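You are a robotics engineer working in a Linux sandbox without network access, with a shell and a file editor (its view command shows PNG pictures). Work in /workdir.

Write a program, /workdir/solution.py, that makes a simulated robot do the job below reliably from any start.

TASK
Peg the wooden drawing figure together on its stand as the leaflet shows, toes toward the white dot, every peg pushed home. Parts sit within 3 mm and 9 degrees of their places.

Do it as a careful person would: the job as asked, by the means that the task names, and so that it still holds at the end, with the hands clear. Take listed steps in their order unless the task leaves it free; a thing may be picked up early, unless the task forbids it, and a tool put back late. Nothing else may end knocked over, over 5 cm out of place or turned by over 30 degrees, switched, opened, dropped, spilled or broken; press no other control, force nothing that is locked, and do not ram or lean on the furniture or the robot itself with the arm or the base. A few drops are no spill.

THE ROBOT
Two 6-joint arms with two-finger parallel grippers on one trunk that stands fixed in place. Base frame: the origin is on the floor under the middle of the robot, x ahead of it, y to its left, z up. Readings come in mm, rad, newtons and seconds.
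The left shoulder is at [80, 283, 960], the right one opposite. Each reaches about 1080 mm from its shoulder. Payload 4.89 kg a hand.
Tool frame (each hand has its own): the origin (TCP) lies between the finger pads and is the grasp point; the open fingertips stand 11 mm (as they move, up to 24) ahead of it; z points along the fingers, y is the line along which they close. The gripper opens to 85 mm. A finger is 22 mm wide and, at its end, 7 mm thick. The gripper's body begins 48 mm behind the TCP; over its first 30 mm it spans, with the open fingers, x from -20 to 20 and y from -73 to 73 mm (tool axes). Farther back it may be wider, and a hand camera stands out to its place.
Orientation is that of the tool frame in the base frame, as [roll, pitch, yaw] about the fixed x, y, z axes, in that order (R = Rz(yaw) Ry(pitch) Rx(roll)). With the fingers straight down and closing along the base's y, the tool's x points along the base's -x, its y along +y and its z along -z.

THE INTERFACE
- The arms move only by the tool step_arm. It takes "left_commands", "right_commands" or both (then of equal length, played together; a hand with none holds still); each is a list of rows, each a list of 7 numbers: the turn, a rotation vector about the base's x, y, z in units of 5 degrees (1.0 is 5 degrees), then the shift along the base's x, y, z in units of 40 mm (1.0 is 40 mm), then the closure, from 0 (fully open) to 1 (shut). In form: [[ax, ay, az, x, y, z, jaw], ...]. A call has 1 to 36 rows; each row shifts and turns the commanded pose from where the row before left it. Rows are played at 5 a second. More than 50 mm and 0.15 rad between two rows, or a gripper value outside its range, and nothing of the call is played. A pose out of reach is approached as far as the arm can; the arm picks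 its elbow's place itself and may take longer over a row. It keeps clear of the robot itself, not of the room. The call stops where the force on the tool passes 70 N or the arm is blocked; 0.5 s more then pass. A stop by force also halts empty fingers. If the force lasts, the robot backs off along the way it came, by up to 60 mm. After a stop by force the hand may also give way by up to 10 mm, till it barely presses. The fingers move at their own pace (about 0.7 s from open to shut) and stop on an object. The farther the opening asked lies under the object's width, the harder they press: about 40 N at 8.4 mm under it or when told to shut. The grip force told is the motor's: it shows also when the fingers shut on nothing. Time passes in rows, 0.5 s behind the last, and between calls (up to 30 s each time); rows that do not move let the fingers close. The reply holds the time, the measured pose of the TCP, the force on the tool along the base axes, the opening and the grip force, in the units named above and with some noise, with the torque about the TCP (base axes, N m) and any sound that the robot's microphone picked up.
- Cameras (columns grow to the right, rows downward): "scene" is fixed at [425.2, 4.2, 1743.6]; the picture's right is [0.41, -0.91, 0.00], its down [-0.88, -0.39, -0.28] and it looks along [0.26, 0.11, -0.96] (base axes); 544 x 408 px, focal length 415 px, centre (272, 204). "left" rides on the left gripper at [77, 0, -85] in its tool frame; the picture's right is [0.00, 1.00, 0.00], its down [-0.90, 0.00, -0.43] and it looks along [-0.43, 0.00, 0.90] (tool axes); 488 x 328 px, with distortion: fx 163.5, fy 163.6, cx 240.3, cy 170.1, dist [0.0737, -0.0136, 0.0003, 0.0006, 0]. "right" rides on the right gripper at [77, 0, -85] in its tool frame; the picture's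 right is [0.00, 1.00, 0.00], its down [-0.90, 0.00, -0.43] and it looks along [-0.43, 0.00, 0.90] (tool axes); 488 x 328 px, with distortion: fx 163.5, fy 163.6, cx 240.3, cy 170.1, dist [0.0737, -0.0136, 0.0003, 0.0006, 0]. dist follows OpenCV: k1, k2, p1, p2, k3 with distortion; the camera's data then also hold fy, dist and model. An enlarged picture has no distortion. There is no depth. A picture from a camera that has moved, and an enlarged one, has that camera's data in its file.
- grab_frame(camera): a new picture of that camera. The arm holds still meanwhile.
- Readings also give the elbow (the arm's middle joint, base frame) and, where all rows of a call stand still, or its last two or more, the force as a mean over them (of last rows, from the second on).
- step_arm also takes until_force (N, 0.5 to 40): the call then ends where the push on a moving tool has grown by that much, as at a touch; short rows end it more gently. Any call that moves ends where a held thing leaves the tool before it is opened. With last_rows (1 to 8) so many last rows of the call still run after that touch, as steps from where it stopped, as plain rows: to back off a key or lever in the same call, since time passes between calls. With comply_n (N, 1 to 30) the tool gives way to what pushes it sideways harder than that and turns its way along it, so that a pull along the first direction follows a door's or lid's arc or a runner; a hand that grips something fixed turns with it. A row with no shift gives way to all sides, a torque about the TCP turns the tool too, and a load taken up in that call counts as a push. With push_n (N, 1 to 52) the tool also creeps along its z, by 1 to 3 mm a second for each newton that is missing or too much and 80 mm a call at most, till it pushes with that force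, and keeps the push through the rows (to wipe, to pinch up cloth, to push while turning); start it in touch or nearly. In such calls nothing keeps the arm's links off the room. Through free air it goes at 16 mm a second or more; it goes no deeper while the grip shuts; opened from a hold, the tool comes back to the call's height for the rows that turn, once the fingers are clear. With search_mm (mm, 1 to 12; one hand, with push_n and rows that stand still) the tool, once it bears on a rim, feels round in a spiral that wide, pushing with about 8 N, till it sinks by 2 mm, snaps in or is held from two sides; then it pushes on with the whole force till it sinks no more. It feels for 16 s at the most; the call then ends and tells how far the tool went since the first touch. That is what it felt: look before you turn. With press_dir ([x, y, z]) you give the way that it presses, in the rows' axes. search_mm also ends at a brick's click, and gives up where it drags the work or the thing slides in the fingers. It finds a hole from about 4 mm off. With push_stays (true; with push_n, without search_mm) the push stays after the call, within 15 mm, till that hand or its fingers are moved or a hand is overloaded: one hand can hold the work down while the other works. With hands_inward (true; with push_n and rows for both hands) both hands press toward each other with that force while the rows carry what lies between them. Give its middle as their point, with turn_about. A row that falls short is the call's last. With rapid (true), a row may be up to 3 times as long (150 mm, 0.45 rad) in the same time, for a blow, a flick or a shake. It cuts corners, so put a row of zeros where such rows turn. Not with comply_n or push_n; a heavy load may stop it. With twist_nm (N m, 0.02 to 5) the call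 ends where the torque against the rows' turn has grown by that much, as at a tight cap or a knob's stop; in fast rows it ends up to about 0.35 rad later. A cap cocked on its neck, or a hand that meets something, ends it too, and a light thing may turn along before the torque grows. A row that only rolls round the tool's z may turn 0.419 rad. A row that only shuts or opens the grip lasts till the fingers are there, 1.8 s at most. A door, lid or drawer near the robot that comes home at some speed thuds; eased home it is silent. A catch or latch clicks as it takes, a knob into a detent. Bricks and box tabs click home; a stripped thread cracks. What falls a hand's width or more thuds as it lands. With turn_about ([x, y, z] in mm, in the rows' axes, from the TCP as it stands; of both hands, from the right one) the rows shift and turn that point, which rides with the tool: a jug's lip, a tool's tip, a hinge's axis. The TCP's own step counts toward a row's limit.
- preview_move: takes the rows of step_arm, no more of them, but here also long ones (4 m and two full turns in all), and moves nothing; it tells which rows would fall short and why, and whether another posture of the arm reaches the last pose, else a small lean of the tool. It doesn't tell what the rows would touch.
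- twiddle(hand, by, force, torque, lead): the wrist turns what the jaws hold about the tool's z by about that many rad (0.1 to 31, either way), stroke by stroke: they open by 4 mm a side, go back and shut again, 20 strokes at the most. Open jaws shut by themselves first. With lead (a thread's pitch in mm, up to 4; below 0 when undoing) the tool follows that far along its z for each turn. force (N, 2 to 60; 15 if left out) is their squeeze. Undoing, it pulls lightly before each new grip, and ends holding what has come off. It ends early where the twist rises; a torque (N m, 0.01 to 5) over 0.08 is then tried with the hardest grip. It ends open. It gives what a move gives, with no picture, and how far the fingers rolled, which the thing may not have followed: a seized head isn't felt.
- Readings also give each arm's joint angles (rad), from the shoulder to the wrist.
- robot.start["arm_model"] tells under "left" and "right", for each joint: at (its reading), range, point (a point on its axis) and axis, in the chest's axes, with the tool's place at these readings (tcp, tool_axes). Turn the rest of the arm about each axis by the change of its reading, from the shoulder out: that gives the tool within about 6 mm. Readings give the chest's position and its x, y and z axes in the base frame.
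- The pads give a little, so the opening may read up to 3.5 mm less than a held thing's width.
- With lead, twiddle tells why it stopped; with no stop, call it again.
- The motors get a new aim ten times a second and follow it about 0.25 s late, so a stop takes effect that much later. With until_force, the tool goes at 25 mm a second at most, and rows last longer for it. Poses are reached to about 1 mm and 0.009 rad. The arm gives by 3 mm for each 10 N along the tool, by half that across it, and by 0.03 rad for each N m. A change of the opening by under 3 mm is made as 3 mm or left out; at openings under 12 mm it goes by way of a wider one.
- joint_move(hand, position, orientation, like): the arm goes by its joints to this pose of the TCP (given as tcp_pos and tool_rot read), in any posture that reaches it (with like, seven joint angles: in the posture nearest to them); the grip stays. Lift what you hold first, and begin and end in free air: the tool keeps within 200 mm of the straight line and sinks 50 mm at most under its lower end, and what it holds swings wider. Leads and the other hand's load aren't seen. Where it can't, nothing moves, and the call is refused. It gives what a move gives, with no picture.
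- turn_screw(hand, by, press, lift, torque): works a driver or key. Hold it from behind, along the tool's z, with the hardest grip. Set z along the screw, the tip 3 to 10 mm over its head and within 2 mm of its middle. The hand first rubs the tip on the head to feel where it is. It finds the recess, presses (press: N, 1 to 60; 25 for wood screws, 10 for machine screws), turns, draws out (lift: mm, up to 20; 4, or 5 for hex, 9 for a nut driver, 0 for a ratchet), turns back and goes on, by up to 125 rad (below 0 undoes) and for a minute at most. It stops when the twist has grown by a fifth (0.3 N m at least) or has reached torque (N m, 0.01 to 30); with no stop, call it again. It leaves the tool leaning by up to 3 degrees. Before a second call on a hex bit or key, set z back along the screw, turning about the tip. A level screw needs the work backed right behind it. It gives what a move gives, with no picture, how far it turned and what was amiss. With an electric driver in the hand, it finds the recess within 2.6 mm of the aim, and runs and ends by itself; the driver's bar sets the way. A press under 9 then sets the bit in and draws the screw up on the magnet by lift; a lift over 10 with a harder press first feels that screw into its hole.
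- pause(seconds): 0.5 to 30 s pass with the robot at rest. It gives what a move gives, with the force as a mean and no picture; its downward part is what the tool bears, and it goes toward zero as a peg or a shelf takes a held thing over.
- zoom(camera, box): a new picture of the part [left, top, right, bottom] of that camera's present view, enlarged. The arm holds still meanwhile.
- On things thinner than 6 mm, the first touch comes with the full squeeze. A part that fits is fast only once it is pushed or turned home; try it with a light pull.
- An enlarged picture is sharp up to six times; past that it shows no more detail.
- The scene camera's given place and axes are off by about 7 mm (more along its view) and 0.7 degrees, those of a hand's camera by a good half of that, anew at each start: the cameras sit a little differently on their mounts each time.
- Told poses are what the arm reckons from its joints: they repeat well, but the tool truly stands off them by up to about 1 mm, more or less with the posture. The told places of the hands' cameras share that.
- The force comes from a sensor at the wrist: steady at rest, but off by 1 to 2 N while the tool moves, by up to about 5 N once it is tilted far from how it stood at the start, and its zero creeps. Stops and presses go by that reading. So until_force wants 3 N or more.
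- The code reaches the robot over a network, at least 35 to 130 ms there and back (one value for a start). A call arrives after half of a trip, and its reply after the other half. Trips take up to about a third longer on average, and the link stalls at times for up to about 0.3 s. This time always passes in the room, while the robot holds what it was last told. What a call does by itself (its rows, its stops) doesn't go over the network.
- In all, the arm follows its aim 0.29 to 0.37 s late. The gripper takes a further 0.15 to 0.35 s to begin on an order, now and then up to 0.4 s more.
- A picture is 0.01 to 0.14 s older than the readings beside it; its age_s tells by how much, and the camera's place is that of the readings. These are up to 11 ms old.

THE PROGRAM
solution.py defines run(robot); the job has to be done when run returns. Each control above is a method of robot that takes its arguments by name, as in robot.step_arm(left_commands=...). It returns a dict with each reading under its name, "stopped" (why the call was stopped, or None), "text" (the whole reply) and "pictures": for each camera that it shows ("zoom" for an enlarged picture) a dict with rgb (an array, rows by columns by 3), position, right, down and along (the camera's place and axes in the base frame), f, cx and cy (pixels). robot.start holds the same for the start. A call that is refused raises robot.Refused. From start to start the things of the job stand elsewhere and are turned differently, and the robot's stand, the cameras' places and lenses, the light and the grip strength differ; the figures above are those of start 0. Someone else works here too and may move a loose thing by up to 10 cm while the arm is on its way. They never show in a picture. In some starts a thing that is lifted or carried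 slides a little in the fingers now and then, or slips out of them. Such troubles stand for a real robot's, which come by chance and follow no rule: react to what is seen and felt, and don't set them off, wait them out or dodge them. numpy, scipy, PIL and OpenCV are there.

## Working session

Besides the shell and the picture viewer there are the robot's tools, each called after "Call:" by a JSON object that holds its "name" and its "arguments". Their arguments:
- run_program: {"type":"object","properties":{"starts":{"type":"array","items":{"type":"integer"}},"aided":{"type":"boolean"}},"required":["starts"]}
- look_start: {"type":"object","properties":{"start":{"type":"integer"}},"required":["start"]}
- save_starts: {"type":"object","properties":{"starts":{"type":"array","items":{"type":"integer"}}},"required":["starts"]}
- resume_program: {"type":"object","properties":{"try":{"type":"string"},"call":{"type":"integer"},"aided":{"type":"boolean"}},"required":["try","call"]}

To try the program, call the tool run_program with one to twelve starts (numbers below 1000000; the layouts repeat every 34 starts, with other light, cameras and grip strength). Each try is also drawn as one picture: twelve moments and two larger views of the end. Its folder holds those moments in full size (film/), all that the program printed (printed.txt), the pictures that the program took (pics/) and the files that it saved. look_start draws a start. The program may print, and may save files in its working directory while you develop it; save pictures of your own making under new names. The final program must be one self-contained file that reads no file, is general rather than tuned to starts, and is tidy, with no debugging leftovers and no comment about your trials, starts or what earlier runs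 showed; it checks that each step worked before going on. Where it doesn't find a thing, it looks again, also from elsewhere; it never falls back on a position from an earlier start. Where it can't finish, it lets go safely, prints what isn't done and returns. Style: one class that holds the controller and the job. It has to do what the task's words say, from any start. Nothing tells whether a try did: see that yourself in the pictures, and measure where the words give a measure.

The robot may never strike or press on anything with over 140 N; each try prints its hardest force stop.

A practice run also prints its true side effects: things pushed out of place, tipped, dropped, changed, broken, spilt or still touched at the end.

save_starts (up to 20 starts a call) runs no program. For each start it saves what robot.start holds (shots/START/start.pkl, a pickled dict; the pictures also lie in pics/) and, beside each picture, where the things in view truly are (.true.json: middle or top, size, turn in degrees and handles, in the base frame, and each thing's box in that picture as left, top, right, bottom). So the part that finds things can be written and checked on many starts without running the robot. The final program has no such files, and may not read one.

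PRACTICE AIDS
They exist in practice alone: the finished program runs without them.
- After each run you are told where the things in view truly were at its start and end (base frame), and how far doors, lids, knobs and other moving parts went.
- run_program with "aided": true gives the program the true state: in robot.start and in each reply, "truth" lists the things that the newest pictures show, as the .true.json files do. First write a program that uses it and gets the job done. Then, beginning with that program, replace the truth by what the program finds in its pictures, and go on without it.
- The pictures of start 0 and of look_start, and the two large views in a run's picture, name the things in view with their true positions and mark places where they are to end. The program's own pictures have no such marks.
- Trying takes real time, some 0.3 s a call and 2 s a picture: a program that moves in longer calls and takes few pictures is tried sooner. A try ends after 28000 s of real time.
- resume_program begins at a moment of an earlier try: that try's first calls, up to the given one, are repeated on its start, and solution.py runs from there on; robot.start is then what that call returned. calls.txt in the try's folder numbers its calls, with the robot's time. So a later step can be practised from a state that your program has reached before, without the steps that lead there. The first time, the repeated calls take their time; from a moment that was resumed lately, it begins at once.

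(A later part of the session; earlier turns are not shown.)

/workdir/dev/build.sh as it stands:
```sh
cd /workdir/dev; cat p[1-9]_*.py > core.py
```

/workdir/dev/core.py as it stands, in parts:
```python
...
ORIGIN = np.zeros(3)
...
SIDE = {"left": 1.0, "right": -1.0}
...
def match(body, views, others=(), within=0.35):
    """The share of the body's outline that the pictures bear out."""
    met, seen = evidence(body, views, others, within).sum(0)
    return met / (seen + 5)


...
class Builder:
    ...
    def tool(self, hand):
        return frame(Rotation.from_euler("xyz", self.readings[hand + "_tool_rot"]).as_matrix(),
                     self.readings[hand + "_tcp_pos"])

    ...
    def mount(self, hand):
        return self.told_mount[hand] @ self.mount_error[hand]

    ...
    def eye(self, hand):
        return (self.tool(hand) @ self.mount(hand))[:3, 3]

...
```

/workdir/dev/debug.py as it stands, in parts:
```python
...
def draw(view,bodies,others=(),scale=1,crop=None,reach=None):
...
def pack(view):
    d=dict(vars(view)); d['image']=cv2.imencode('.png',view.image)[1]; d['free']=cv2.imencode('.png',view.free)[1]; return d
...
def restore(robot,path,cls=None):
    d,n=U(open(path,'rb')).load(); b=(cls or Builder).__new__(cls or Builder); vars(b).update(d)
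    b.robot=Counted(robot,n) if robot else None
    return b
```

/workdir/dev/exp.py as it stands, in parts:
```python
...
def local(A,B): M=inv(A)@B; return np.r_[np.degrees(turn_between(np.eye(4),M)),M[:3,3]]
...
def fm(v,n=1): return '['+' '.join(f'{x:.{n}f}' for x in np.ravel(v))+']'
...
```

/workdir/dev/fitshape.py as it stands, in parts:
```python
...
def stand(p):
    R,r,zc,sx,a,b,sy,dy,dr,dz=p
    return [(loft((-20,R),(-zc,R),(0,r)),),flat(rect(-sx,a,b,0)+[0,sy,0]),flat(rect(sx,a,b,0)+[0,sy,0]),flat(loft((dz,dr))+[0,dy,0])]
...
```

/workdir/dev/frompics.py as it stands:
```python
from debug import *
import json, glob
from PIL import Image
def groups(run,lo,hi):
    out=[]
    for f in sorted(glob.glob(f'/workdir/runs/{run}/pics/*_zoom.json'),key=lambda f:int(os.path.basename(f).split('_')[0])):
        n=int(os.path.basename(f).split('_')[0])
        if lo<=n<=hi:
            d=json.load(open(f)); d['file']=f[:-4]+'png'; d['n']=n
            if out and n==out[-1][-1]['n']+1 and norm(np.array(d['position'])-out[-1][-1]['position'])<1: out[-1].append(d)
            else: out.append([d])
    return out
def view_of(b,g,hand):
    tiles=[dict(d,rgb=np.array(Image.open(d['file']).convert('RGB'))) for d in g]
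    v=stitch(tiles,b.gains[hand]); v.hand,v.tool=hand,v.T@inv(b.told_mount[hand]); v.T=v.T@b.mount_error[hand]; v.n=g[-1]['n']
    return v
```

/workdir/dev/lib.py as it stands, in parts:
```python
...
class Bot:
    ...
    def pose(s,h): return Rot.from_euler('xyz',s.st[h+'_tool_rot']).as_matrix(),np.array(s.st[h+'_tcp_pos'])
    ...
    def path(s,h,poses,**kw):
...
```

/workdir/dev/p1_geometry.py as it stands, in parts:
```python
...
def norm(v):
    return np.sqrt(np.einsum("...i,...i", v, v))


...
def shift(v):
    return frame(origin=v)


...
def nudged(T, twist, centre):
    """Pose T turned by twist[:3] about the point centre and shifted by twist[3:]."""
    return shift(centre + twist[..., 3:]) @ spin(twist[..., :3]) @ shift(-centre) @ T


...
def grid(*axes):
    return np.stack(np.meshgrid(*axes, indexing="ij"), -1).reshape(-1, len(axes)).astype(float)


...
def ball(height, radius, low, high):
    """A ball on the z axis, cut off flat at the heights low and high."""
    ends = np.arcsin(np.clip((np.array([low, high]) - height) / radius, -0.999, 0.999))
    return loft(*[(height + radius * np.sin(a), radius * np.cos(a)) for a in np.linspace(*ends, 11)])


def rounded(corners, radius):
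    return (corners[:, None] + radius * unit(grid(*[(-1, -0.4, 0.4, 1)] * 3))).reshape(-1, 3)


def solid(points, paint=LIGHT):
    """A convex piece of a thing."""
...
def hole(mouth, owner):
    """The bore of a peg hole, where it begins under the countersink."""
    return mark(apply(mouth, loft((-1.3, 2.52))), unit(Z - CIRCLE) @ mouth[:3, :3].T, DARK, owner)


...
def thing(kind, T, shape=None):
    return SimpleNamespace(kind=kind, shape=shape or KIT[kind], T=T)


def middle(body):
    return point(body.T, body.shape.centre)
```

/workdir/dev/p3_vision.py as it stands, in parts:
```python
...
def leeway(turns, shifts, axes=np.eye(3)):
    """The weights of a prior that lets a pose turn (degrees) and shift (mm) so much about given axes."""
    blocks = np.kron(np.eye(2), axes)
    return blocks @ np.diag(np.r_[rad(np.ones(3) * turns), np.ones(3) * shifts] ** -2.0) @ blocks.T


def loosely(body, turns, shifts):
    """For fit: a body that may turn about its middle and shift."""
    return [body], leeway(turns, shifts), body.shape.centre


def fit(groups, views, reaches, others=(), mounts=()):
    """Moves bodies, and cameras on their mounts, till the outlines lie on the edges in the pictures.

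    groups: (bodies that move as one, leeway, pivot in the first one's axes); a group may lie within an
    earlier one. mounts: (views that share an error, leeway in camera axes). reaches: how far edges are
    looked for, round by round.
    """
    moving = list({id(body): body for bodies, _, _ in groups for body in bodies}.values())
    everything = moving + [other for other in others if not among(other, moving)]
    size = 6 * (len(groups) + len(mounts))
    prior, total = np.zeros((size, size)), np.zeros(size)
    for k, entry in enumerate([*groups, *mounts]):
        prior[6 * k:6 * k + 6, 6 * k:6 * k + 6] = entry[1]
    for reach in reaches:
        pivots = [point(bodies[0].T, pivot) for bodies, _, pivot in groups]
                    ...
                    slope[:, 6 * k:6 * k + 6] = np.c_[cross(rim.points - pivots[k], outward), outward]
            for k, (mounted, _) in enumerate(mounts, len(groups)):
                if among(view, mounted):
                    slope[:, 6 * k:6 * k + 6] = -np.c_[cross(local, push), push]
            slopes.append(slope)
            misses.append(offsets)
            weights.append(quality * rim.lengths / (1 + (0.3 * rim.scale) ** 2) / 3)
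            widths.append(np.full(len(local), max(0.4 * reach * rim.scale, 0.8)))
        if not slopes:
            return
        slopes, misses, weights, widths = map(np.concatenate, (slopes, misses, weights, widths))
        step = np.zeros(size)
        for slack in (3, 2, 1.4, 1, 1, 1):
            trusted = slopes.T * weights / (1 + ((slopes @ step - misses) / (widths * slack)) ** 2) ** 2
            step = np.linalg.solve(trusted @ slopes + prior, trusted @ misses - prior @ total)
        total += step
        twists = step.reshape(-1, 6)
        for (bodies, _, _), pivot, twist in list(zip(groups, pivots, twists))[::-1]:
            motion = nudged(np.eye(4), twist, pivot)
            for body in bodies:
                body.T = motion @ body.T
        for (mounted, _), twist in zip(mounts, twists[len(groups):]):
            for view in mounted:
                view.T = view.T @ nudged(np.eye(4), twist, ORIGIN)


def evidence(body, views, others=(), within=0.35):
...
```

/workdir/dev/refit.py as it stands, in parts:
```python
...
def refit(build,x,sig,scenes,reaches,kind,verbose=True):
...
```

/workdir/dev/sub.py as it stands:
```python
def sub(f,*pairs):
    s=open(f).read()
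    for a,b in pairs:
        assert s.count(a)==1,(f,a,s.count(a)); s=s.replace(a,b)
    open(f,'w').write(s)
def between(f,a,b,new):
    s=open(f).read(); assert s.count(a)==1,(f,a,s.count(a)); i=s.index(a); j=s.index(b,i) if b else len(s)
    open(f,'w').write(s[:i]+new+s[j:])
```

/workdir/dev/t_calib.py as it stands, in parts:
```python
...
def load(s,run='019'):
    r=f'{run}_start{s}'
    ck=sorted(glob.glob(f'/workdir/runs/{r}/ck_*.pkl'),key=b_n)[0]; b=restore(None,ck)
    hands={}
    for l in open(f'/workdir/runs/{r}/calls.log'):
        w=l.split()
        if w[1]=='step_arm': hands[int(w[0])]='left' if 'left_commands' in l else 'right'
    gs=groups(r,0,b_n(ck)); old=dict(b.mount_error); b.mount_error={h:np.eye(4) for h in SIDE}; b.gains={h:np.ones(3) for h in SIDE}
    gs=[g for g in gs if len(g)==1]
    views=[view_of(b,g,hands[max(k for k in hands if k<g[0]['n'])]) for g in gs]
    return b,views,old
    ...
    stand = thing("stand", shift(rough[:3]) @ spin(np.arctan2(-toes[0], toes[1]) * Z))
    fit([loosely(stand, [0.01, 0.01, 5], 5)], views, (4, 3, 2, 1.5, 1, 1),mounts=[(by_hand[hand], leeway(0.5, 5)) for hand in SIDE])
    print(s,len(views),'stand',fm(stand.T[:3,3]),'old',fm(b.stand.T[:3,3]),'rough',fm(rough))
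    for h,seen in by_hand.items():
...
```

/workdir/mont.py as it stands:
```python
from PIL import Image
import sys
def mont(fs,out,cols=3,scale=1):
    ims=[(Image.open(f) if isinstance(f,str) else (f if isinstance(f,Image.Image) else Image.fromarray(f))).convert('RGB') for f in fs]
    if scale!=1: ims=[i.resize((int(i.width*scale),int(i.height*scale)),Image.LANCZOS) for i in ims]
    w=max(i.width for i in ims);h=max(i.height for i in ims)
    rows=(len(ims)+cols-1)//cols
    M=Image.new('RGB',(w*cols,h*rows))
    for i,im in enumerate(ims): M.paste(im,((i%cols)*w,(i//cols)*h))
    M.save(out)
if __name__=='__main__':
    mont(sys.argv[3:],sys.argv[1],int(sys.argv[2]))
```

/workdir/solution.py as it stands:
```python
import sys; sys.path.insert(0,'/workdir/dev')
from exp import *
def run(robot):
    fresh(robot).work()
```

```bash
cd /workdir/dev; python - <<'E'
from sub import *
sub('t_calib.py',("views=[view_of(b,g,hands[max(k for k in hands if k<g[0]['n'])]) for g in gs]","views=[view_of(b,g,'left' if k<8 else 'right') for k,g in enumerate(gs)]"))
E
python t_calib.py 17 1 6 7
```

```text
17 16 stand [883.6 133.1 757.4] old [882.5 133.4 757.8] rough [882.9 133.2 757.4 2.6 -1.5 1.8 -3.9 -2.0 5.4]
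  left new [0.44 0.30 -0.52 2.03 1.39 2.58] old [0.07 -0.14 -0.05 3.34 -1.26 1.35]
     0.86 0.96 [0.30 -0.09 -0.17] [0.00 0.21 0.23]
     0.96 0.97 [-0.06 0.01 0.36] [0.09 -0.09 0.13]
     0.25 0.95 [-1.20 2.10 0.60] [0.01 0.06 0.10]
     0.64 0.98 [-0.60 0.34 -0.32] [-0.01 0.02 0.13]
     0.48 0.97 [-0.90 0.92 -0.41] [-0.01 0.06 0.14]
     0.89 0.95 [0.12 0.20 -0.19] [0.09 0.34 0.16]
     0.15 0.96 [1.34 1.66 0.37] [-0.18 0.20 0.25]
     0.41 0.98 [1.11 0.82 0.10] [-0.29 0.22 0.25]
  right new [-0.09 0.09 -0.18 -4.18 -2.18 5.69] old [-0.97 0.70 0.05 -7.35 -7.14 4.27]
     0.91 0.99 [0.08 0.16 0.34] [-0.01 0.03 -0.09]
     0.98 0.99 [0.04 -0.14 0.40] [-0.09 -0.05 -0.10]
     0.95 0.96 [0.02 -0.03 -0.17] [-0.10 -0.02 -0.09]
     0.94 0.99 [-0.20 -0.00 -0.24] [0.04 -0.15 -0.03]
     0.95 0.99 [-0.08 0.26 -0.21] [0.00 -0.12 -0.10]
     0.95 0.99 [-0.00 -0.30 0.33] [-0.08 0.02 -0.11]
     0.82 0.99 [0.43 -0.03 0.08] [0.06 -0.02 -0.06]
     0.97 0.98 [-0.11 -0.05 -0.06] [0.10 -0.18 -0.07]
1 16 stand [688.9 53.7 757.8] old [688.8 53.8 758.2] rough [688.9 53.8 757.7 -1.1 0.8 15.8 -1.1 -0.4 -6.3]
  left new [-0.17 -0.19 0.11 -0.48 0.22 15.29] old [-0.21 -0.23 -0.15 0.08 -0.16 15.38]
     0.91 0.96 [-0.31 0.03 -0.10] [0.06 0.04 -0.06]
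     0.96 0.97 [-0.03 -0.05 0.17] [0.08 -0.02 -0.06]
     0.82 0.92 [-0.15 0.43 -0.10] [0.05 -0.07 -0.03]
     0.86 0.87 [-0.26 -0.02 -0.21] [0.12 -0.02 -0.06]
     0.86 0.92 [-0.29 0.21 -0.54] [0.14 -0.11 -0.03]
     0.83 0.94 [0.31 0.12 -0.13] [0.15 0.02 -0.06]
     0.49 0.95 [0.66 -0.19 -0.27] [0.07 0.15 -0.10]
     0.89 0.95 [0.20 -0.12 0.09] [0.08 0.14 -0.02]
  right new [-0.61 0.29 -0.07 -2.54 -3.51 -7.02] old [-0.60 0.17 -0.07 -1.98 -3.23 -6.96]
     0.95 0.98 [-0.26 0.10 0.06] [-0.04 0.01 0.06]
     0.93 0.93 [-0.03 -0.06 0.16] [-0.01 0.02 0.06]
     0.92 0.97 [0.02 -0.29 -0.14] [-0.08 -0.03 0.12]
     0.80 0.92 [-0.64 -0.22 0.43] [0.06 0.11 0.02]
     0.92 0.93 [-0.23 -0.13 0.33] [0.02 0.05 0.06]
     0.93 0.96 [0.27 -0.14 0.12] [0.01 -0.04 0.10]
     0.88 0.93 [0.27 -0.08 0.34] [0.02 -0.00 0.07]
     0.92 0.93 [-0.00 0.22 -0.29] [0.05 0.05 0.08]
6 16 stand [850.6 99.8 757.3] old [850.6 99.8 757.4] rough [850.6 99.8 757.3 -3.9 -1.1 4.1 1.1 -1.1 2.9]
  left new [-0.07 -0.17 -0.23 -2.75 -1.36 4.10] old [-0.09 -0.30 -0.06 -2.38 -1.69 4.24]
     0.98 0.98 [0.07 -0.02 0.08] [0.04 -0.00 0.13]
     0.99 0.98 [-0.01 0.03 0.00] [0.14 0.00 0.12]
     0.69 0.96 [-0.51 -0.19 0.74] [0.05 0.17 0.07]
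     0.95 0.99 [-0.08 -0.20 -0.03] [-0.01 -0.05 0.08]
     0.97 0.98 [0.06 -0.07 -0.02] [-0.05 0.04 0.13]
     0.91 0.95 [-0.02 -0.26 0.43] [0.12 0.12 0.16]
     0.55 0.98 [0.65 0.28 0.33] [0.11 -0.01 0.18]
     0.59 0.99 [0.25 0.57 -0.07] [0.00 -0.09 0.13]
  right new [0.02 -0.16 0.46 1.29 -1.06 3.02] old [0.19 0.07 0.20 0.89 -0.08 3.18]
     0.97 0.98 [-0.07 -0.08 0.14] [-0.10 0.19 -0.16]
     0.99 0.99 [-0.02 0.02 0.03] [-0.08 0.05 -0.08]
     0.59 0.91 [0.42 -0.40 -0.21] [-0.07 0.16 -0.09]
     0.95 0.99 [-0.13 -0.26 0.27] [0.08 -0.07 -0.09]
     0.97 0.99 [-0.20 -0.01 -0.04] [0.10 -0.01 -0.11]
     0.86 0.94 [0.07 -0.14 -0.18] [-0.19 0.17 -0.15]
     0.70 0.99 [0.41 0.36 0.21] [0.01 0.07 -0.16]
     0.88 0.98 [0.09 0.25 0.48] [0.02 -0.04 -0.16]
7 16 stand [837.8 150.9 757.4] old [838.1 151.0 757.4] rough [838.1 151.0 757.3 0.7 -1.0 0.1 1.0 -6.0 8.1]
  left new [-0.38 0.07 0.10 0.17 -2.76 -0.45] old [-0.47 0.00 -0.13 0.92 -3.42 -0.15]
     0.99 0.99 [0.01 0.07 -0.23] [0.01 0.04 -0.01]
     0.84 0.86 [-0.02 -0.02 0.58] [0.04 -0.09 0.02]
     0.79 0.93 [-0.32 0.43 -0.26] [-0.04 -0.12 0.11]
     0.94 0.91 [-0.12 -0.14 -0.10] [0.12 -0.01 0.02]
     0.90 0.93 [-0.19 0.10 -0.18] [0.09 -0.09 0.03]
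     0.85 0.90 [-0.03 -0.10 -0.29] [0.08 0.09 -0.02]
     0.93 0.95 [0.12 0.06 0.04] [-0.01 0.12 -0.06]
     0.90 0.95 [0.20 -0.02 0.20] [-0.01 0.19 0.06]
  right new [-0.51 0.34 0.11 -0.71 -8.68 7.93] old [-0.15 0.26 -0.18 -0.02 -6.84 8.36]
     0.83 0.93 [0.29 -0.14 0.60] [-0.00 -0.06 0.00]
     0.91 0.94 [-0.10 -0.34 0.86] [0.07 0.07 0.05]
     0.33 0.94 [-0.17 -1.52 0.51] [-0.02 0.14 0.10]
     0.68 0.96 [-0.54 -0.50 0.65] [0.11 -0.06 0.03]
     0.67 0.96 [-0.53 -0.54 0.41] [0.18 -0.05 0.06]
     0.83 0.96 [-0.01 0.11 0.71] [0.06 -0.05 0.04]
     0.68 0.88 [0.52 -0.34 0.82] [-0.06 -0.10 -0.00]
     0.86 0.82 [-0.11 -0.01 -0.94] [-0.01 -0.27 -0.03]
```

```bash
cd /workdir/dev; python - <<'E'
from sub import *
sub('p3_vision.py',("""    looked for, round by round.
    \"\"\"""","""    looked for, round by round. Returns how far each of the mounts has moved, as a pose.
    \"\"\""""),
("""        if not slopes:
            return
""","""        if not slopes:
            break
"""),
("""                view.T = view.T @ nudged(np.eye(4), twist, ORIGIN)
""","""                view.T = view.T @ nudged(np.eye(4), twist, ORIGIN)
    return [nudged(np.eye(4), twist, ORIGIN) for twist in total.reshape(-1, 6)[len(groups):]]
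"""))
sub('t_calib.py',("""    fit([loosely(stand, [0.01, 0.01, 5], 5)], views, (4, 3, 2, 1.5, 1, 1),mounts=[(by_hand[hand], leeway(0.5, 5)) for hand in SIDE])
""","""    for k,hand in enumerate(SIDE): b.mount_error[hand]=shift(rough[3+3*k:6+3*k])
    for rep,(tl,sl,reaches) in enumerate(((.1,1,(5,4,3,2,1.5,1)),(.03,.3,(2,1.5,1,1,.7)))):
        moved=fit([loosely(stand, [0.01, 0.01, 5], 5)], views, reaches,mounts=[(by_hand[hand], leeway(0.5, 5)) for hand in SIDE]+[([v],leeway(tl,sl)) for v in views])
        for k,hand in enumerate(SIDE): b.mount_error[hand]=b.mount_error[hand]@moved[k]
        for v in views: v.T=v.tool@b.mount(v.hand)
        print([fm(local(np.eye(4),b.mount_error[h]),2) for h in SIDE])
    pickle.dump((b.mount_error,stand.T),open(f'/tmp/cal{s}.pkl','wb'))
"""))
E
sh build.sh 2>/dev/null || (cd ..; sh dev/build.sh); python t_calib.py 17 1 6 7
```

```text
['[0.01 -0.20 -0.10 3.64 -1.43 1.79]', '[-0.07 0.15 -0.19 -4.29 -2.28 5.33]']
['[0.05 -0.02 -0.30 3.09 -1.22 1.84]', '[-0.13 0.30 -0.29 -4.83 -2.49 5.29]']
17 16 stand [882.9 133.2 757.4] old [882.5 133.4 757.8] rough [882.9 133.2 757.4 2.6 -1.5 1.8 -3.9 -2.0 5.4]
  left new [0.05 -0.02 -0.30 3.09 -1.22 1.84] old [0.07 -0.14 -0.05 3.34 -1.26 1.35]
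     0.59 0.97 [0.22 -0.56 -0.17] [-0.01 0.05 0.02]
     0.90 0.97 [-0.32 -0.01 -0.05] [0.06 -0.07 -0.00]
     0.35 0.96 [-0.65 0.72 0.34] [-0.01 0.08 0.04]
     0.77 0.99 [-0.26 -0.38 -0.00] [-0.03 -0.04 -0.02]
     0.77 0.97 [-0.41 0.03 -0.29] [-0.06 -0.05 0.01]
     0.89 0.97 [-0.01 -0.22 -0.19] [0.05 0.13 0.04]
     0.32 0.95 [0.77 0.45 0.31] [-0.06 0.11 0.10]
     0.64 0.99 [0.61 0.03 0.12] [-0.10 0.00 0.00]
  right new [-0.13 0.30 -0.29 -4.83 -2.49 5.29] old [-0.97 0.70 0.05 -7.35 -7.14 4.27]
     0.47 0.99 [0.35 0.54 0.36] [0.00 -0.01 -0.05]
     0.80 0.99 [-0.25 -0.49 0.25] [-0.12 0.01 -0.02]
     0.43 0.96 [-0.39 -0.77 -0.67] [-0.16 -0.00 -0.02]
     0.80 0.99 [-0.42 0.11 0.01] [0.02 -0.12 0.03]
     0.53 0.99 [-0.66 0.07 -0.18] [-0.04 -0.09 -0.02]
     0.93 0.99 [0.02 0.17 0.25] [-0.02 -0.04 -0.08]
     0.28 0.99 [1.00 0.16 0.02] [0.06 -0.07 -0.04]
     0.86 0.98 [0.28 0.11 0.10] [0.07 -0.22 -0.02]
['[-0.27 -0.26 -0.20 0.25 -0.29 15.29]', '[-0.52 0.13 -0.05 -1.68 -2.98 -7.10]']
['[-0.25 -0.24 -0.10 -0.00 -0.14 15.17]', '[-0.56 0.16 0.01 -1.95 -3.19 -7.25]']
1 16 stand [688.8 53.8 757.9] old [688.8 53.8 758.2] rough [688.9 53.8 757.7 -1.1 0.8 15.8 -1.1 -0.4 -6.3]
  left new [-0.25 -0.24 -0.10 -0.00 -0.14 15.17] old [-0.21 -0.23 -0.15 0.08 -0.16 15.38]
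     0.96 0.96 [-0.12 0.06 -0.07] [0.01 0.02 0.02]
     0.89 0.97 [-0.28 0.04 0.39] [0.05 -0.01 -0.00]
     0.83 0.91 [-0.20 0.27 0.03] [0.05 0.02 -0.01]
     0.84 0.88 [-0.37 -0.04 -0.05] [0.06 -0.01 -0.03]
     0.84 0.91 [-0.35 0.11 -0.44] [0.05 -0.06 -0.00]
     0.84 0.94 [0.30 0.10 -0.01] [0.08 0.03 -0.00]
     0.57 0.95 [0.57 -0.24 -0.19] [0.04 0.11 -0.05]
     0.87 0.95 [0.28 -0.15 0.10] [0.03 0.06 0.02]
  right new [-0.56 0.16 0.01 -1.95 -3.19 -7.25] old [-0.60 0.17 -0.07 -1.98 -3.23 -6.96]
     0.96 0.98 [-0.18 0.22 -0.08] [-0.04 0.01 0.01]
     0.91 0.93 [-0.17 -0.12 -0.04] [0.00 0.01 0.01]
     0.88 0.97 [0.09 -0.31 -0.32] [-0.04 -0.03 0.08]
     0.84 0.94 [-0.53 -0.15 0.28] [0.08 0.07 -0.03]
     0.93 0.93 [-0.12 -0.11 0.16] [0.05 0.04 0.02]
     0.92 0.97 [0.33 0.00 0.03] [-0.01 0.01 0.06]
     0.80 0.94 [0.47 0.03 0.25] [0.05 0.03 -0.01]
     0.85 0.94 [0.06 0.35 -0.36] [0.05 0.05 0.01]
['[-0.02 -0.21 -0.09 -2.85 -1.16 3.92]', '[-0.00 0.13 0.08 0.42 -1.09 2.80]']
['[-0.03 -0.20 -0.12 -2.85 -1.27 3.98]', '[-0.01 0.08 0.14 0.56 -1.17 2.89]']
6 16 stand [850.6 99.8 757.3] old [850.6 99.8 757.4] rough [850.6 99.8 757.3 -3.9 -1.1 4.1 1.1 -1.1 2.9]
  left new [-0.03 -0.20 -0.12 -2.85 -1.27 3.98] old [-0.09 -0.30 -0.06 -2.38 -1.69 4.24]
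     0.98 0.98 [0.09 -0.02 -0.10] [0.03 0.01 0.00]
     0.94 0.99 [-0.20 -0.15 -0.15] [0.14 -0.00 0.02]
     0.63 0.97 [-0.57 -0.26 0.55] [0.05 0.10 -0.00]
     0.90 0.99 [-0.06 -0.24 -0.20] [0.02 -0.04 -0.02]
     0.95 0.98 [0.06 -0.10 -0.15] [-0.00 -0.01 0.03]
     0.93 0.95 [-0.06 -0.24 0.23] [0.11 0.07 0.05]
     0.67 0.98 [0.51 0.31 0.15] [0.08 -0.00 0.06]
     0.59 0.99 [0.18 0.64 -0.23] [0.01 -0.03 0.01]
  right new [-0.01 0.08 0.14 0.56 -1.17 2.89] old [0.19 0.07 0.20 0.89 -0.08 3.18]
     0.94 0.99 [-0.21 -0.04 0.01] [-0.08 0.15 -0.02]
     0.99 0.99 [0.08 0.09 0.03] [-0.09 0.05 0.02]
     0.68 0.91 [0.24 -0.40 -0.24] [-0.11 0.09 -0.02]
     0.89 0.99 [-0.31 -0.20 0.22] [0.04 -0.01 0.03]
     0.87 0.99 [-0.38 0.03 -0.07] [0.01 -0.07 -0.00]
     0.89 0.95 [-0.05 -0.11 -0.29] [-0.16 0.08 -0.05]
     0.78 0.99 [0.28 0.41 0.04] [0.00 0.03 -0.05]
     0.75 0.99 [0.37 0.30 0.25] [-0.01 -0.07 -0.04]
['[-0.51 -0.12 -0.06 1.27 -3.36 -0.36]', '[-0.10 0.16 -0.04 0.30 -6.45 7.93]']
['[-0.49 -0.04 -0.07 0.85 -3.22 -0.43]', '[-0.20 0.23 -0.05 -0.04 -6.88 7.74]']
7 16 stand [838.1 150.9 757.4] old [838.1 151.0 757.4] rough [838.1 151.0 757.3 0.7 -1.0 0.1 1.0 -6.0 8.1]
  left new [-0.49 -0.04 -0.07 0.85 -3.22 -0.43] old [-0.47 0.00 -0.13 0.92 -3.42 -0.15]
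     0.90 0.98 [0.27 -0.14 -0.29] [-0.03 0.01 -0.02]
     0.75 0.86 [-0.30 0.19 0.58] [0.02 -0.07 0.01]
     0.58 0.92 [-0.47 0.57 -0.10] [-0.02 -0.02 0.03]
     0.90 0.89 [-0.24 -0.25 -0.13] [0.06 -0.01 -0.02]
     0.86 0.93 [-0.29 0.04 -0.23] [-0.00 -0.04 -0.02]
     0.78 0.90 [0.09 -0.26 -0.34] [0.01 0.07 -0.01]
     0.77 0.95 [0.39 0.15 0.11] [-0.00 0.08 -0.07]
     0.78 0.95 [0.43 -0.08 0.20] [-0.04 0.09 0.02]
  right new [-0.20 0.23 -0.05 -0.04 -6.88 7.74] old [-0.15 0.26 -0.18 -0.02 -6.84 8.36]
     0.85 0.93 [0.27 0.20 0.03] [0.00 0.05 -0.03]
     0.85 0.94 [-0.14 -0.39 0.12] [0.00 0.03 0.01]
     0.53 0.95 [-0.13 -0.78 0.01] [-0.02 0.05 0.05]
     0.86 0.96 [-0.34 -0.04 0.01] [-0.02 -0.03 -0.02]
     0.91 0.96 [-0.27 -0.00 -0.08] [0.03 -0.04 0.00]
     0.84 0.96 [0.02 0.37 0.14] [0.02 0.02 0.05]
     0.75 0.89 [0.42 0.06 0.26] [-0.01 -0.01 -0.04]
     0.73 0.86 [0.03 0.29 -0.86] [0.00 -0.14 -0.05]
```

```bash
cd /workdir; grep -l "held thing left" runs/*/calls.log runs/*/log.txt 2>/dev/null; for s in 1 7 17; do echo == $s; grep "held\|miss\|SETB\|DETOUR" runs/019_start$s/log.txt | cut -c1-130 | head -24; done
```

```text
runs/019_start6/calls.log
runs/019_start6/log.txt
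== 1
194 t234   held 0.87 [0.4 0.7 -0.7 0.5 0.0 -0.8] gap 33.6
257 t278   SETBACK the foot does not go into its hole
265 t298   held 0.90 [0.5 0.2 0.3 0.1 -0.4 -0.6] gap 33.6
291 t343   held 0.87 [0.3 -0.7 0.8 0.0 0.2 -0.8] gap 33.6
364 t430   held 0.82 [0.1 0.8 -0.9 0.3 0.1 -0.0] gap 33.6
433 t480   SETBACK the foot does not go into its hole
442 t495   held 0.80 [0.0 -0.1 0.2 -0.2 -0.0 0.1] gap 33.6
464 t532   miss None 0.0 33.1
466 t536   SETBACK the left hand did not get hold of the foot
524 t582 DETOUR foot at[819 -45 746] t90>0 r30/w34/d4/x-5=5.1
545 t648   held 0.82 [0.7 2.1 -1.4 -0.4 0.3 -0.3] gap 33.6
573 t694   held 0.87 [0.3 0.5 -0.7 0.7 0.4 -0.3] gap 33.6
638 t738   SETBACK the foot does not go into its hole
647 t759   held 0.85 [0.1 -0.2 -0.1 0.1 -0.1 -0.4] gap 33.6
673 t800   held 0.86 [0.4 0.8 -0.5 0.4 0.3 -0.4] gap 33.6
738 t844   SETBACK the foot does not go into its hole
747 t868   held 0.85 [-0.1 0.4 -0.2 -0.0 -0.1 -0.3] gap 33.6
773 t910   held 0.80 [0.2 0.4 -0.6 0.5 -0.1 -0.4] gap 33.6
839 t956   SETBACK the foot does not go into its hole
848 t972   held 0.85 [0.0 -0.3 -0.4 0.5 -0.1 -0.3] gap 33.6
873 t1011   held 0.86 [0.1 0.4 -0.6 0.0 0.2 -0.2] gap 33.6
941 t1059   SETBACK the foot does not go into its hole
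950 t1078   held 0.83 [0.1 0.3 0.2 -0.0 -0.3 -0.1] gap 33.6
976 t1120   held 0.88 [0.3 0.6 -0.4 0.5 -0.3 -0.1] gap 33.6
== 7
198 t221   held 0.84 [0.3 0.4 -1.0 1.0 0.3 -0.9] gap 33.5
262 t267   SETBACK the foot does not go into its hole
270 t288   held 0.83 [-0.2 0.2 0.2 0.6 0.2 -0.7] gap 33.5
287 t319   miss stopped in row 9 (left hand): the force on the tool changed by as much as was asked; the c 49.5 33.1
289 t322   SETBACK the left hand did not get hold of the foot
365 t393   held 0.83 [0.1 0.6 -1.1 0.6 0.8 -0.8] gap 33.5
425 t436   SETBACK the foot does not go into its hole
433 t457   held 0.90 [-0.1 0.0 -0.1 0.3 0.2 -0.6] gap 33.5
460 t497   held 0.86 [0.3 0.4 -0.7 0.1 -0.2 -0.4] gap 33.5
534 t556   SETBACK the foot does not go into its hole
542 t574   held 0.86 [-0.0 0.8 0.2 0.2 0.3 0.2] gap 33.5
570 t617   held 0.88 [0.4 0.5 -0.6 0.6 -0.6 -0.2] gap 33.5
624 t652   SETBACK the foot does not go into its hole
632 t671   held 0.85 [-0.2 0.5 0.1 -0.1 0.0 -0.3] gap 33.5
659 t710   held 0.86 [0.2 0.3 -0.9 0.7 0.3 -0.1] gap 33.5
747 t805   SETBACK the foot does not go into its hole
756 t824   held 0.85 [-0.1 0.2 0.4 0.4 0.1 -0.4] gap 33.5
780 t864   held 0.85 [0.1 0.7 -0.6 0.3 0.5 -0.4] gap 33.5
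851 t918   SETBACK the foot does not go into its hole
859 t936   held 0.84 [-0.1 0.5 0.1 0.1 0.1 -0.3] gap 33.5
885 t978   held 0.88 [0.3 0.2 -0.5 0.7 -0.2 0.1] gap 33.5
946 t1020   SETBACK the foot does not go into its hole
954 t1037   held 0.86 [-0.1 0.3 -0.1 -0.1 -0.2 -0.2] gap 33.5
982 t1081   held 0.84 [0.2 -0.1 -0.7 0.9 0.5 -0.2] gap 33.5
== 17
205 t225   held 0.85 [0.6 -0.4 0.0 -0.4 1.0 -0.2] gap 14.4
234 t287   SETBACK the foot and its hole cannot be made out
243 t306   held 0.82 [-0.2 0.3 0.4 -0.5 -0.1 0.0] gap 14.4
270 t350   held 0.83 [0.3 -0.2 0.0 -0.9 -0.0 -1.2] gap 33.7
296 t378   SETBACK the foot and its hole cannot be made out
306 t410   held 0.81 [-0.5 0.1 -0.4 -0.6 0.1 -0.4] gap 33.7
334 t452   held 0.79 [-0.6 -0.2 0.2 -0.5 1.4 -0.6] gap 33.7
389 t502   SETBACK the foot and its hole cannot be made out
400 t531   held 0.77 [-0.4 0.2 0.7 0.5 -0.2 1.2] gap 33.7
426 t575   held 0.83 [0.4 -0.3 0.6 -0.0 0.8 0.2] gap 33.7
449 t596   SETBACK the foot and its hole cannot be made out
477 t627   SETBACK the stand cannot be made out
524 t675   held 0.84 [0.0 0.1 0.2 -0.1 -0.2 0.1] gap 33.7
550 t716   held 0.86 [0.4 -0.6 0.0 -0.6 0.4 -0.7] gap 33.7
574 t746   SETBACK the foot and its hole cannot be made out
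577 t761   SETBACK the right arm fell short of its goal
585 t777   held 0.81 [0.1 0.2 -0.2 -0.4 0.3 0.1] gap 33.7
613 t817   held 0.85 [0.1 -0.4 0.1 -0.1 0.2 -0.7] gap 33.7
638 t846   SETBACK the foot and its hole cannot be made out
649 t881   held 0.84 [-0.3 -0.0 0.7 0.2 0.2 0.4] gap 33.7
675 t920   held 0.81 [0.2 -0.0 0.5 -0.3 0.6 -0.5] gap 33.7
698 t946   SETBACK the foot and its hole cannot be made out
708 t967   held 0.85 [0.1 -0.2 0.4 -0.6 0.2 0.2] gap 33.7
```

```bash
cd /workdir; grep -B4 -A4 " miss" runs/019_start1/log.txt | cut -c1-150; grep -B4 -A4 " miss" runs/019_start7/log.txt | cut -c1-150; ls runs/019_start1/dbg | grep -A1 -B1 "045"; ls runs/019_start7/dbg | grep "028"
```

```text
442 t495   held 0.80 [0.0 -0.1 0.2 -0.2 -0.0 0.1] gap 33.6
450 t506   look 0.90 [-0.6 0.3 0.5 0.1 0.1 -0.4]
451 t511 GRIP foot at[775 -30 753] t0>0 l0/w33/d6/x-0=3.1
455 t520   look 0.91 [-0.0 0.1 -0.0 -0.1 -0.0 -0.1]
464 t532   miss None 0.0 33.1
466 t536   SETBACK the left hand did not get hold of the foot
524 t582 GRIP none
524 t582 DETOUR foot at[819 -45 746] t90>0 r30/w34/d4/x-5=5.1
530 t626   look 0.84 [-0.1 0.1 0.1 0.1 0.2 0.0]
270 t288   held 0.83 [-0.2 0.2 0.2 0.6 0.2 -0.7] gap 33.5
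278 t298   look 0.90 [-0.4 0.6 0.2 -0.8 0.2 -0.7]
279 t303 GRIP foot at[754 69 752] t0>0 l0/w33/d6/x-0=3.0
283 t313   look 0.91 [0.0 -0.1 -0.1 -0.1 0.1 -0.1]
287 t319   miss stopped in row 9 (left hand): the force on the tool changed by as much as was asked; the c 49.5 33.1
289 t322   SETBACK the left hand did not get hold of the foot
347 t361 GRIP foot at[754 69 753] t0>0 l0/w33/d6/x-0=3.0
352 t378   look 0.92 [-0.3 0.3 -0.2 -0.1 0.0 -0.2]
365 t393   held 0.83 [0.1 0.6 -1.1 0.6 0.8 -0.8] gap 33.5
0442_held.jpg
0450_look.jpg
0455_look.jpg
0530_look.jpg
0283_look.jpg
```

```bash
cd /workdir; grep "^45[5-9] \|^46[0-6] " runs/019_start1/calls.log | cut -c1-200;  grep "^28[3-9] " runs/019_start7/calls.log | cut -c1-400; ls runs/019_start1/pics | grep "^46\|^45" | grep png | tr '\n' ' '; python - <<'E'
import sys; sys.path.insert(0,'dev')
from exp import *
import json
for s,c in ((1,466),(7,289)):
    b=restore(None,f'runs/019_start{s}/ck_{c}.pkl'); print(s,fm(b.board[:3,3]),fm(b.stand.T[:3,3]),[ (p.kind,fm(middle(p),0)) for p in b.loose if norm(middle(p)-b.last_seen[0])<110], fm(b.last_seen[0]))
E
```

```text
456 step_arm {'left_commands': 1} 521.6 None
457 step_arm {'left_commands': 1} 522.6 None
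458 step_arm {'left_commands': 1} 523.6 None
459 step_arm {'left_commands': 9, 'until_force': 5} 526.4 None
460 step_arm {'left_commands': 1} 527.4 None
461 step_arm {'left_commands': 1} 528.4 None
462 step_arm {'left_commands': 1} 529.4 None
463 step_arm {'left_commands': 1} 531.0 None
464 pause {'seconds': 0.5} 532.1 None
465 step_arm {'left_commands': 1} 533.7 None
466 step_arm {'left_commands': 7} 536.0 None
284 step_arm {'left_commands': 1} 314.0 None
285 step_arm {'left_commands': 1} 314.9 None
286 step_arm {'left_commands': 1} 315.8 None
287 step_arm {'left_commands': 9, 'until_force': 5} 318.7 stopped in row 9 (left hand): the force on the tool changed by as much as was asked; the commanded pose now lies on the row's line, as far along as the tool got
288 step_arm {'left_commands': 1} 320.0 None
289 step_arm {'left_commands': 6} 321.9 None
455_zoom.png 456_zoom.png 458_zoom.png 459_zoom.png 460_zoom.png 461_zoom.png 466_zoom.png 467_zoom.png 468_zoom.png 469_zoom.png 1 [774.8 49.7 738.1] [689.6 54.6 758.1] [] [774.9 -30.3 752.5]
7 [775.1 99.0 737.3] [838.1 151.1 757.0] [('chest', '[694 33 773]'), ('head', '[822 -3 764]')] [754.2 69.4 751.4]
```

```bash
cd /workdir; cat tr.py; ls shots | head -3; python - <<'E'
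import json,glob
f=glob.glob('/workdir/shots/1/pics/*scene*.true.json') or glob.glob('/workdir/shots/1/**/*.true.json',recursive=True)
d=json.load(open(f[0])); print(f[0]); print(json.dumps(d)[:900])
E
grep -l "truth" runs/*/solution.py | head
```

```text
import json,glob,collections
def truth(s):
    T=[]
    for c in ['scene','left','right']:
        for t in json.load(open(f'shots/{s}/pics/000_{c}.true.json'))['things']:
            if not any(t['name']==u['name'] and t['centre']==u['centre'] for u in T): T.append(t)
    return T
if __name__=='__main__':
    D=collections.defaultdict(list)
    for s in range(20):
        T=truth(s)
        print(s,len(T),[t['name'] for t in T if 'wooden' not in t['name']])
        for t in T: D[t['name']].append((s,t['centre'],t['yaw'],t['tilt'],t['foot_top_z'],t['size']))
    for k,v in D.items():
        print(k, v[0][-1])
        for x in v: print('   ',x[0],[int(a) for a in x[1]],int(x[2]),x[3],[int(a) for a in x[4]],end=';')
        print()
0
1
10
/workdir/shots/1/pics/000_scene.true.json
{"time_s": 0.0, "things": [{"name": "figure stand", "centre": [689.0, 54.0, 748.0], "size": [124.0, 124.0, 20.0], "yaw": 131.0, "tilt": 0, "foot_top_z": [738.0, 758.0], "box": [224, 237, 279, 293]}, {"name": "wooden foot", "centre": [738.0, 262.0, 753.0], "size": [18.0, 34.0, 30.0], "yaw": -171.0, "tilt": 0, "foot_top_z": [738.0, 768.0], "box": [152, 285, 167, 298]}, {"name": "wooden shin", "centre": [690.0, 363.0, 772.0], "size": [16.0, 15.0, 65.0], "yaw": -90.0, "tilt": 0, "foot_top_z": [740.0, 805.0], "box": [117, 332, 131, 340]}, {"name": "wooden thigh", "centre": [630.0, 386.0, 747.0], "size": [21.0, 20.0, 70.0], "yaw": 177.0, "tilt": 86, "foot_top_z": [735.0, 760.0], "box": [114, 357, 147, 377]}, {"name": "wooden foot", "centre": [611.0,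 -172.0, 753.0], "size": [18.0, 34.0, 30.0], "yaw": -17.0, "tilt": 0, "foot_top_z": [738.0, 768.0], "box": [347, 239, 362, 249]}, {"name": "wooden 
```

```bash
cd /workdir/dev; cat > fit_foot.py <<'E'
from refit import *
import glob
def mirrored(rows): return np.array([(s * x, y, z) for x, y, z in rows for s in (-1, 1)], float)
def build(x):
    sole=rounded(mirrored([(a,b,z) for a,b in ((x[0],x[1]),(x[2],x[3]),(x[4],x[5])) for z in (x[14],x[6])]),x[7]); sole[:,2]=np.maximum(sole[:,2],0)
    return [solid(sole),solid(ball(x[8],x[9],8,20),BROWN),solid(grid((-x[10],x[10]),(x[11],x[12]),(x[13],0))),hole(shift(20*Z),1)]
x=[4.3,-5.5,6.6,19.2,1.7,23.6,6.7,2.3,14.45,7.48,3.95,-4.8,17,-10,0]
sc=[]
for s in (1,6,7,17):
    run=f'/workdir/runs/019_start{s}'; seen=set()
    for f in sorted(glob.glob(run+'/dbg/*_sight.pkl'))[:16]:
        views,fig,part=U(open(f,'rb')).load()
        if part.kind!='foot': continue
        for v in map(unpack,views):
            key=tuple((v.tool[:3,3]/15).round())
            if key in seen: continue
            seen.add(key); best=[]
            for d in grid((-2,0,2),(-2,0,2),[0]):
                body=thing('foot',shift(v.T[:3,:3]@d)@part.T)
                fit([loosely(body,1,3)],[v],(3,2,1.5,1,.7),fig); best.append((match(body,[v],fig,.5),body))
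            m,body=max(best,key=lambda e:e[0])
            if m>.5: sc.append(SimpleNamespace(views=[v],body=body,others=fig,prior=leeway(1,1)))
P(open('/tmp/footsc.pkl','wb')).dump([([pack(v) for v in s.views],s.body,s.others) for s in sc])
print(len(sc))
ims=[draw(s.views[0],[s.body],s.others,crop=(middle(s.body),24,400)) for s in sc[::max(1,len(sc)//12)][:12]]
mont(ims,'/workdir/v.png',4)
E
python fit_foot.py
```

```text
47
```

View /workdir/v.png

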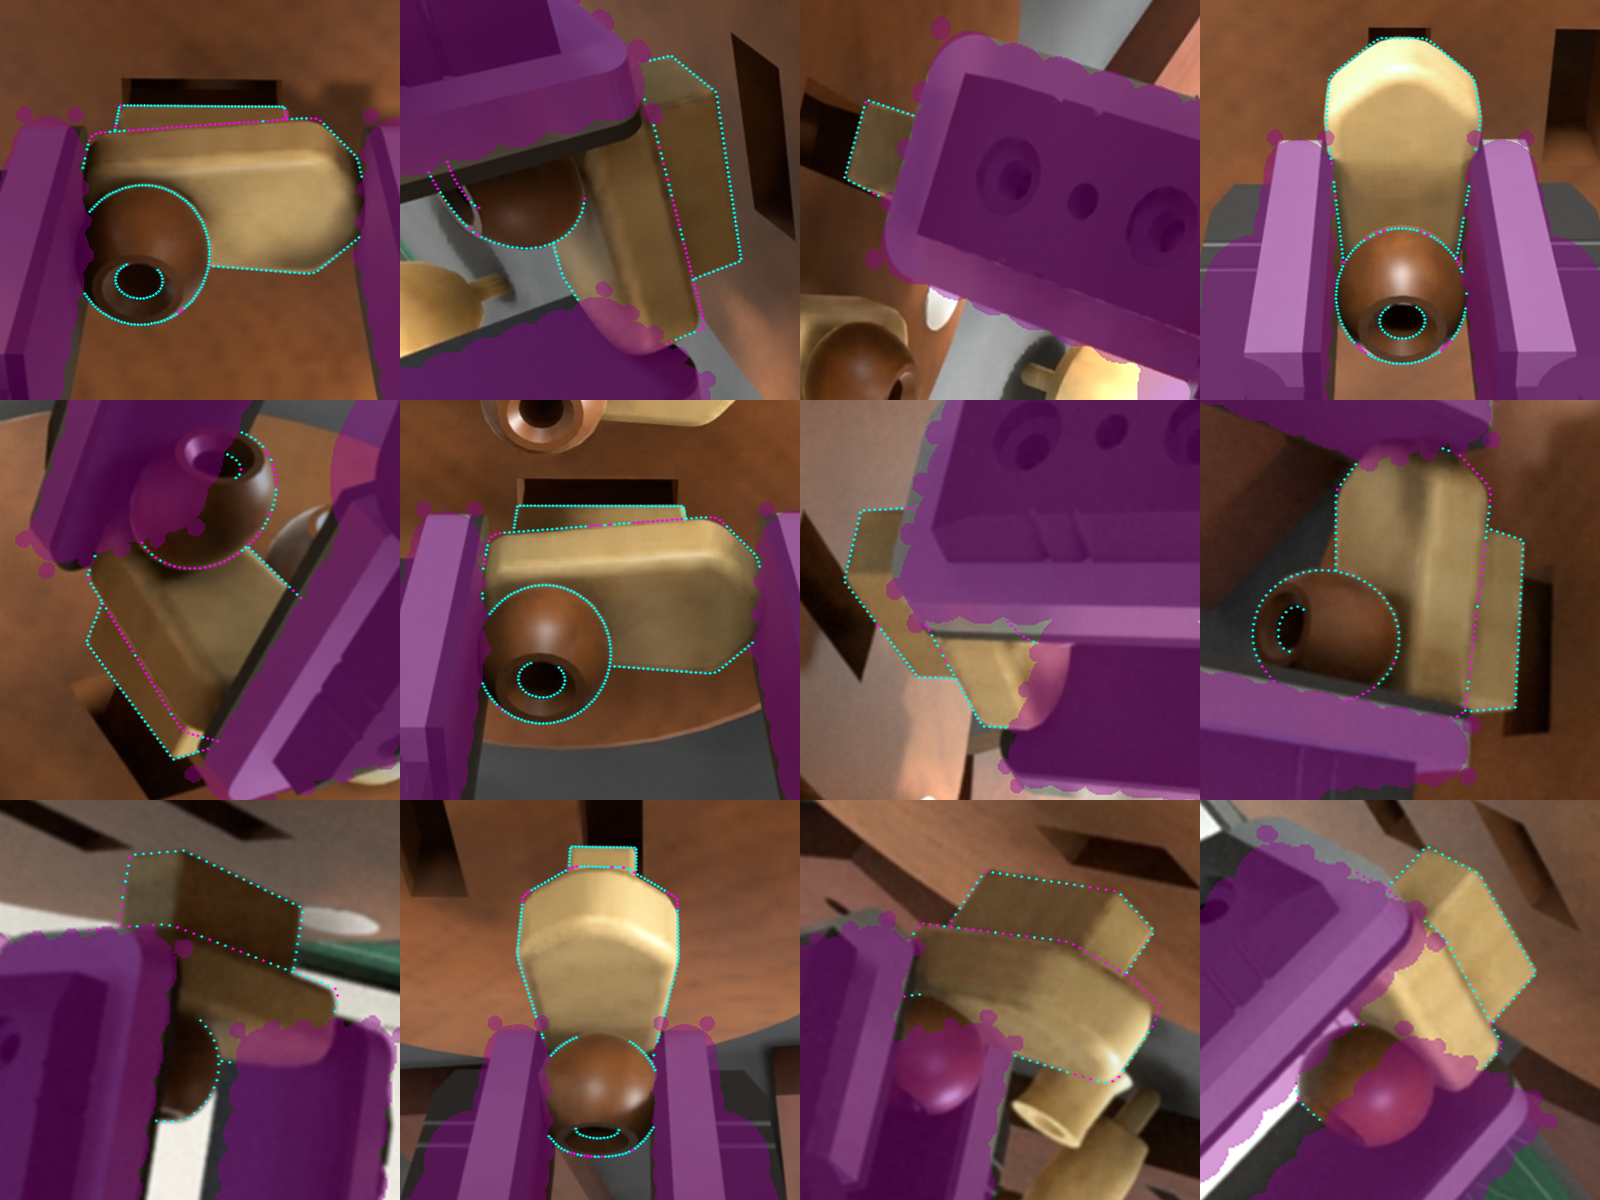

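```bash
cd /workdir/dev; cat >> fit_foot.py <<'E'
x=refit(build,x,[1]*15,sc,(1,.7,.7,.5,.5),'foot')
E
python fit_foot.py
```

```text
47
x [4.64 -5.74 6.81 19.40 1.76 23.96 6.93 1.77 13.98 7.55 3.92 -4.72 16.99 -10.30 0.00] 
sd [0.22 0.21 0.24 0.19 0.24 0.24 0.18 0.26 0.05 0.02 0.04 0.07 0.07 0.05 1.00] 
match [0.89 0.78 0.90 0.73 0.75 0.72 0.75 0.70 0.83 0.80 0.77 0.92 0.70 0.76 0.69 0.93 0.73 0.90 0.73 0.85 0.70 0.80 0.79 0.54 0.74 0.64 0.74 0.80 0.87 0.56 0.66 0.90 0.58 0.71 0.74 0.91 0.73 0.89 0.54 0.74 0.70 0.62 0.71 0.66 0.91 0.64 0.79]
```

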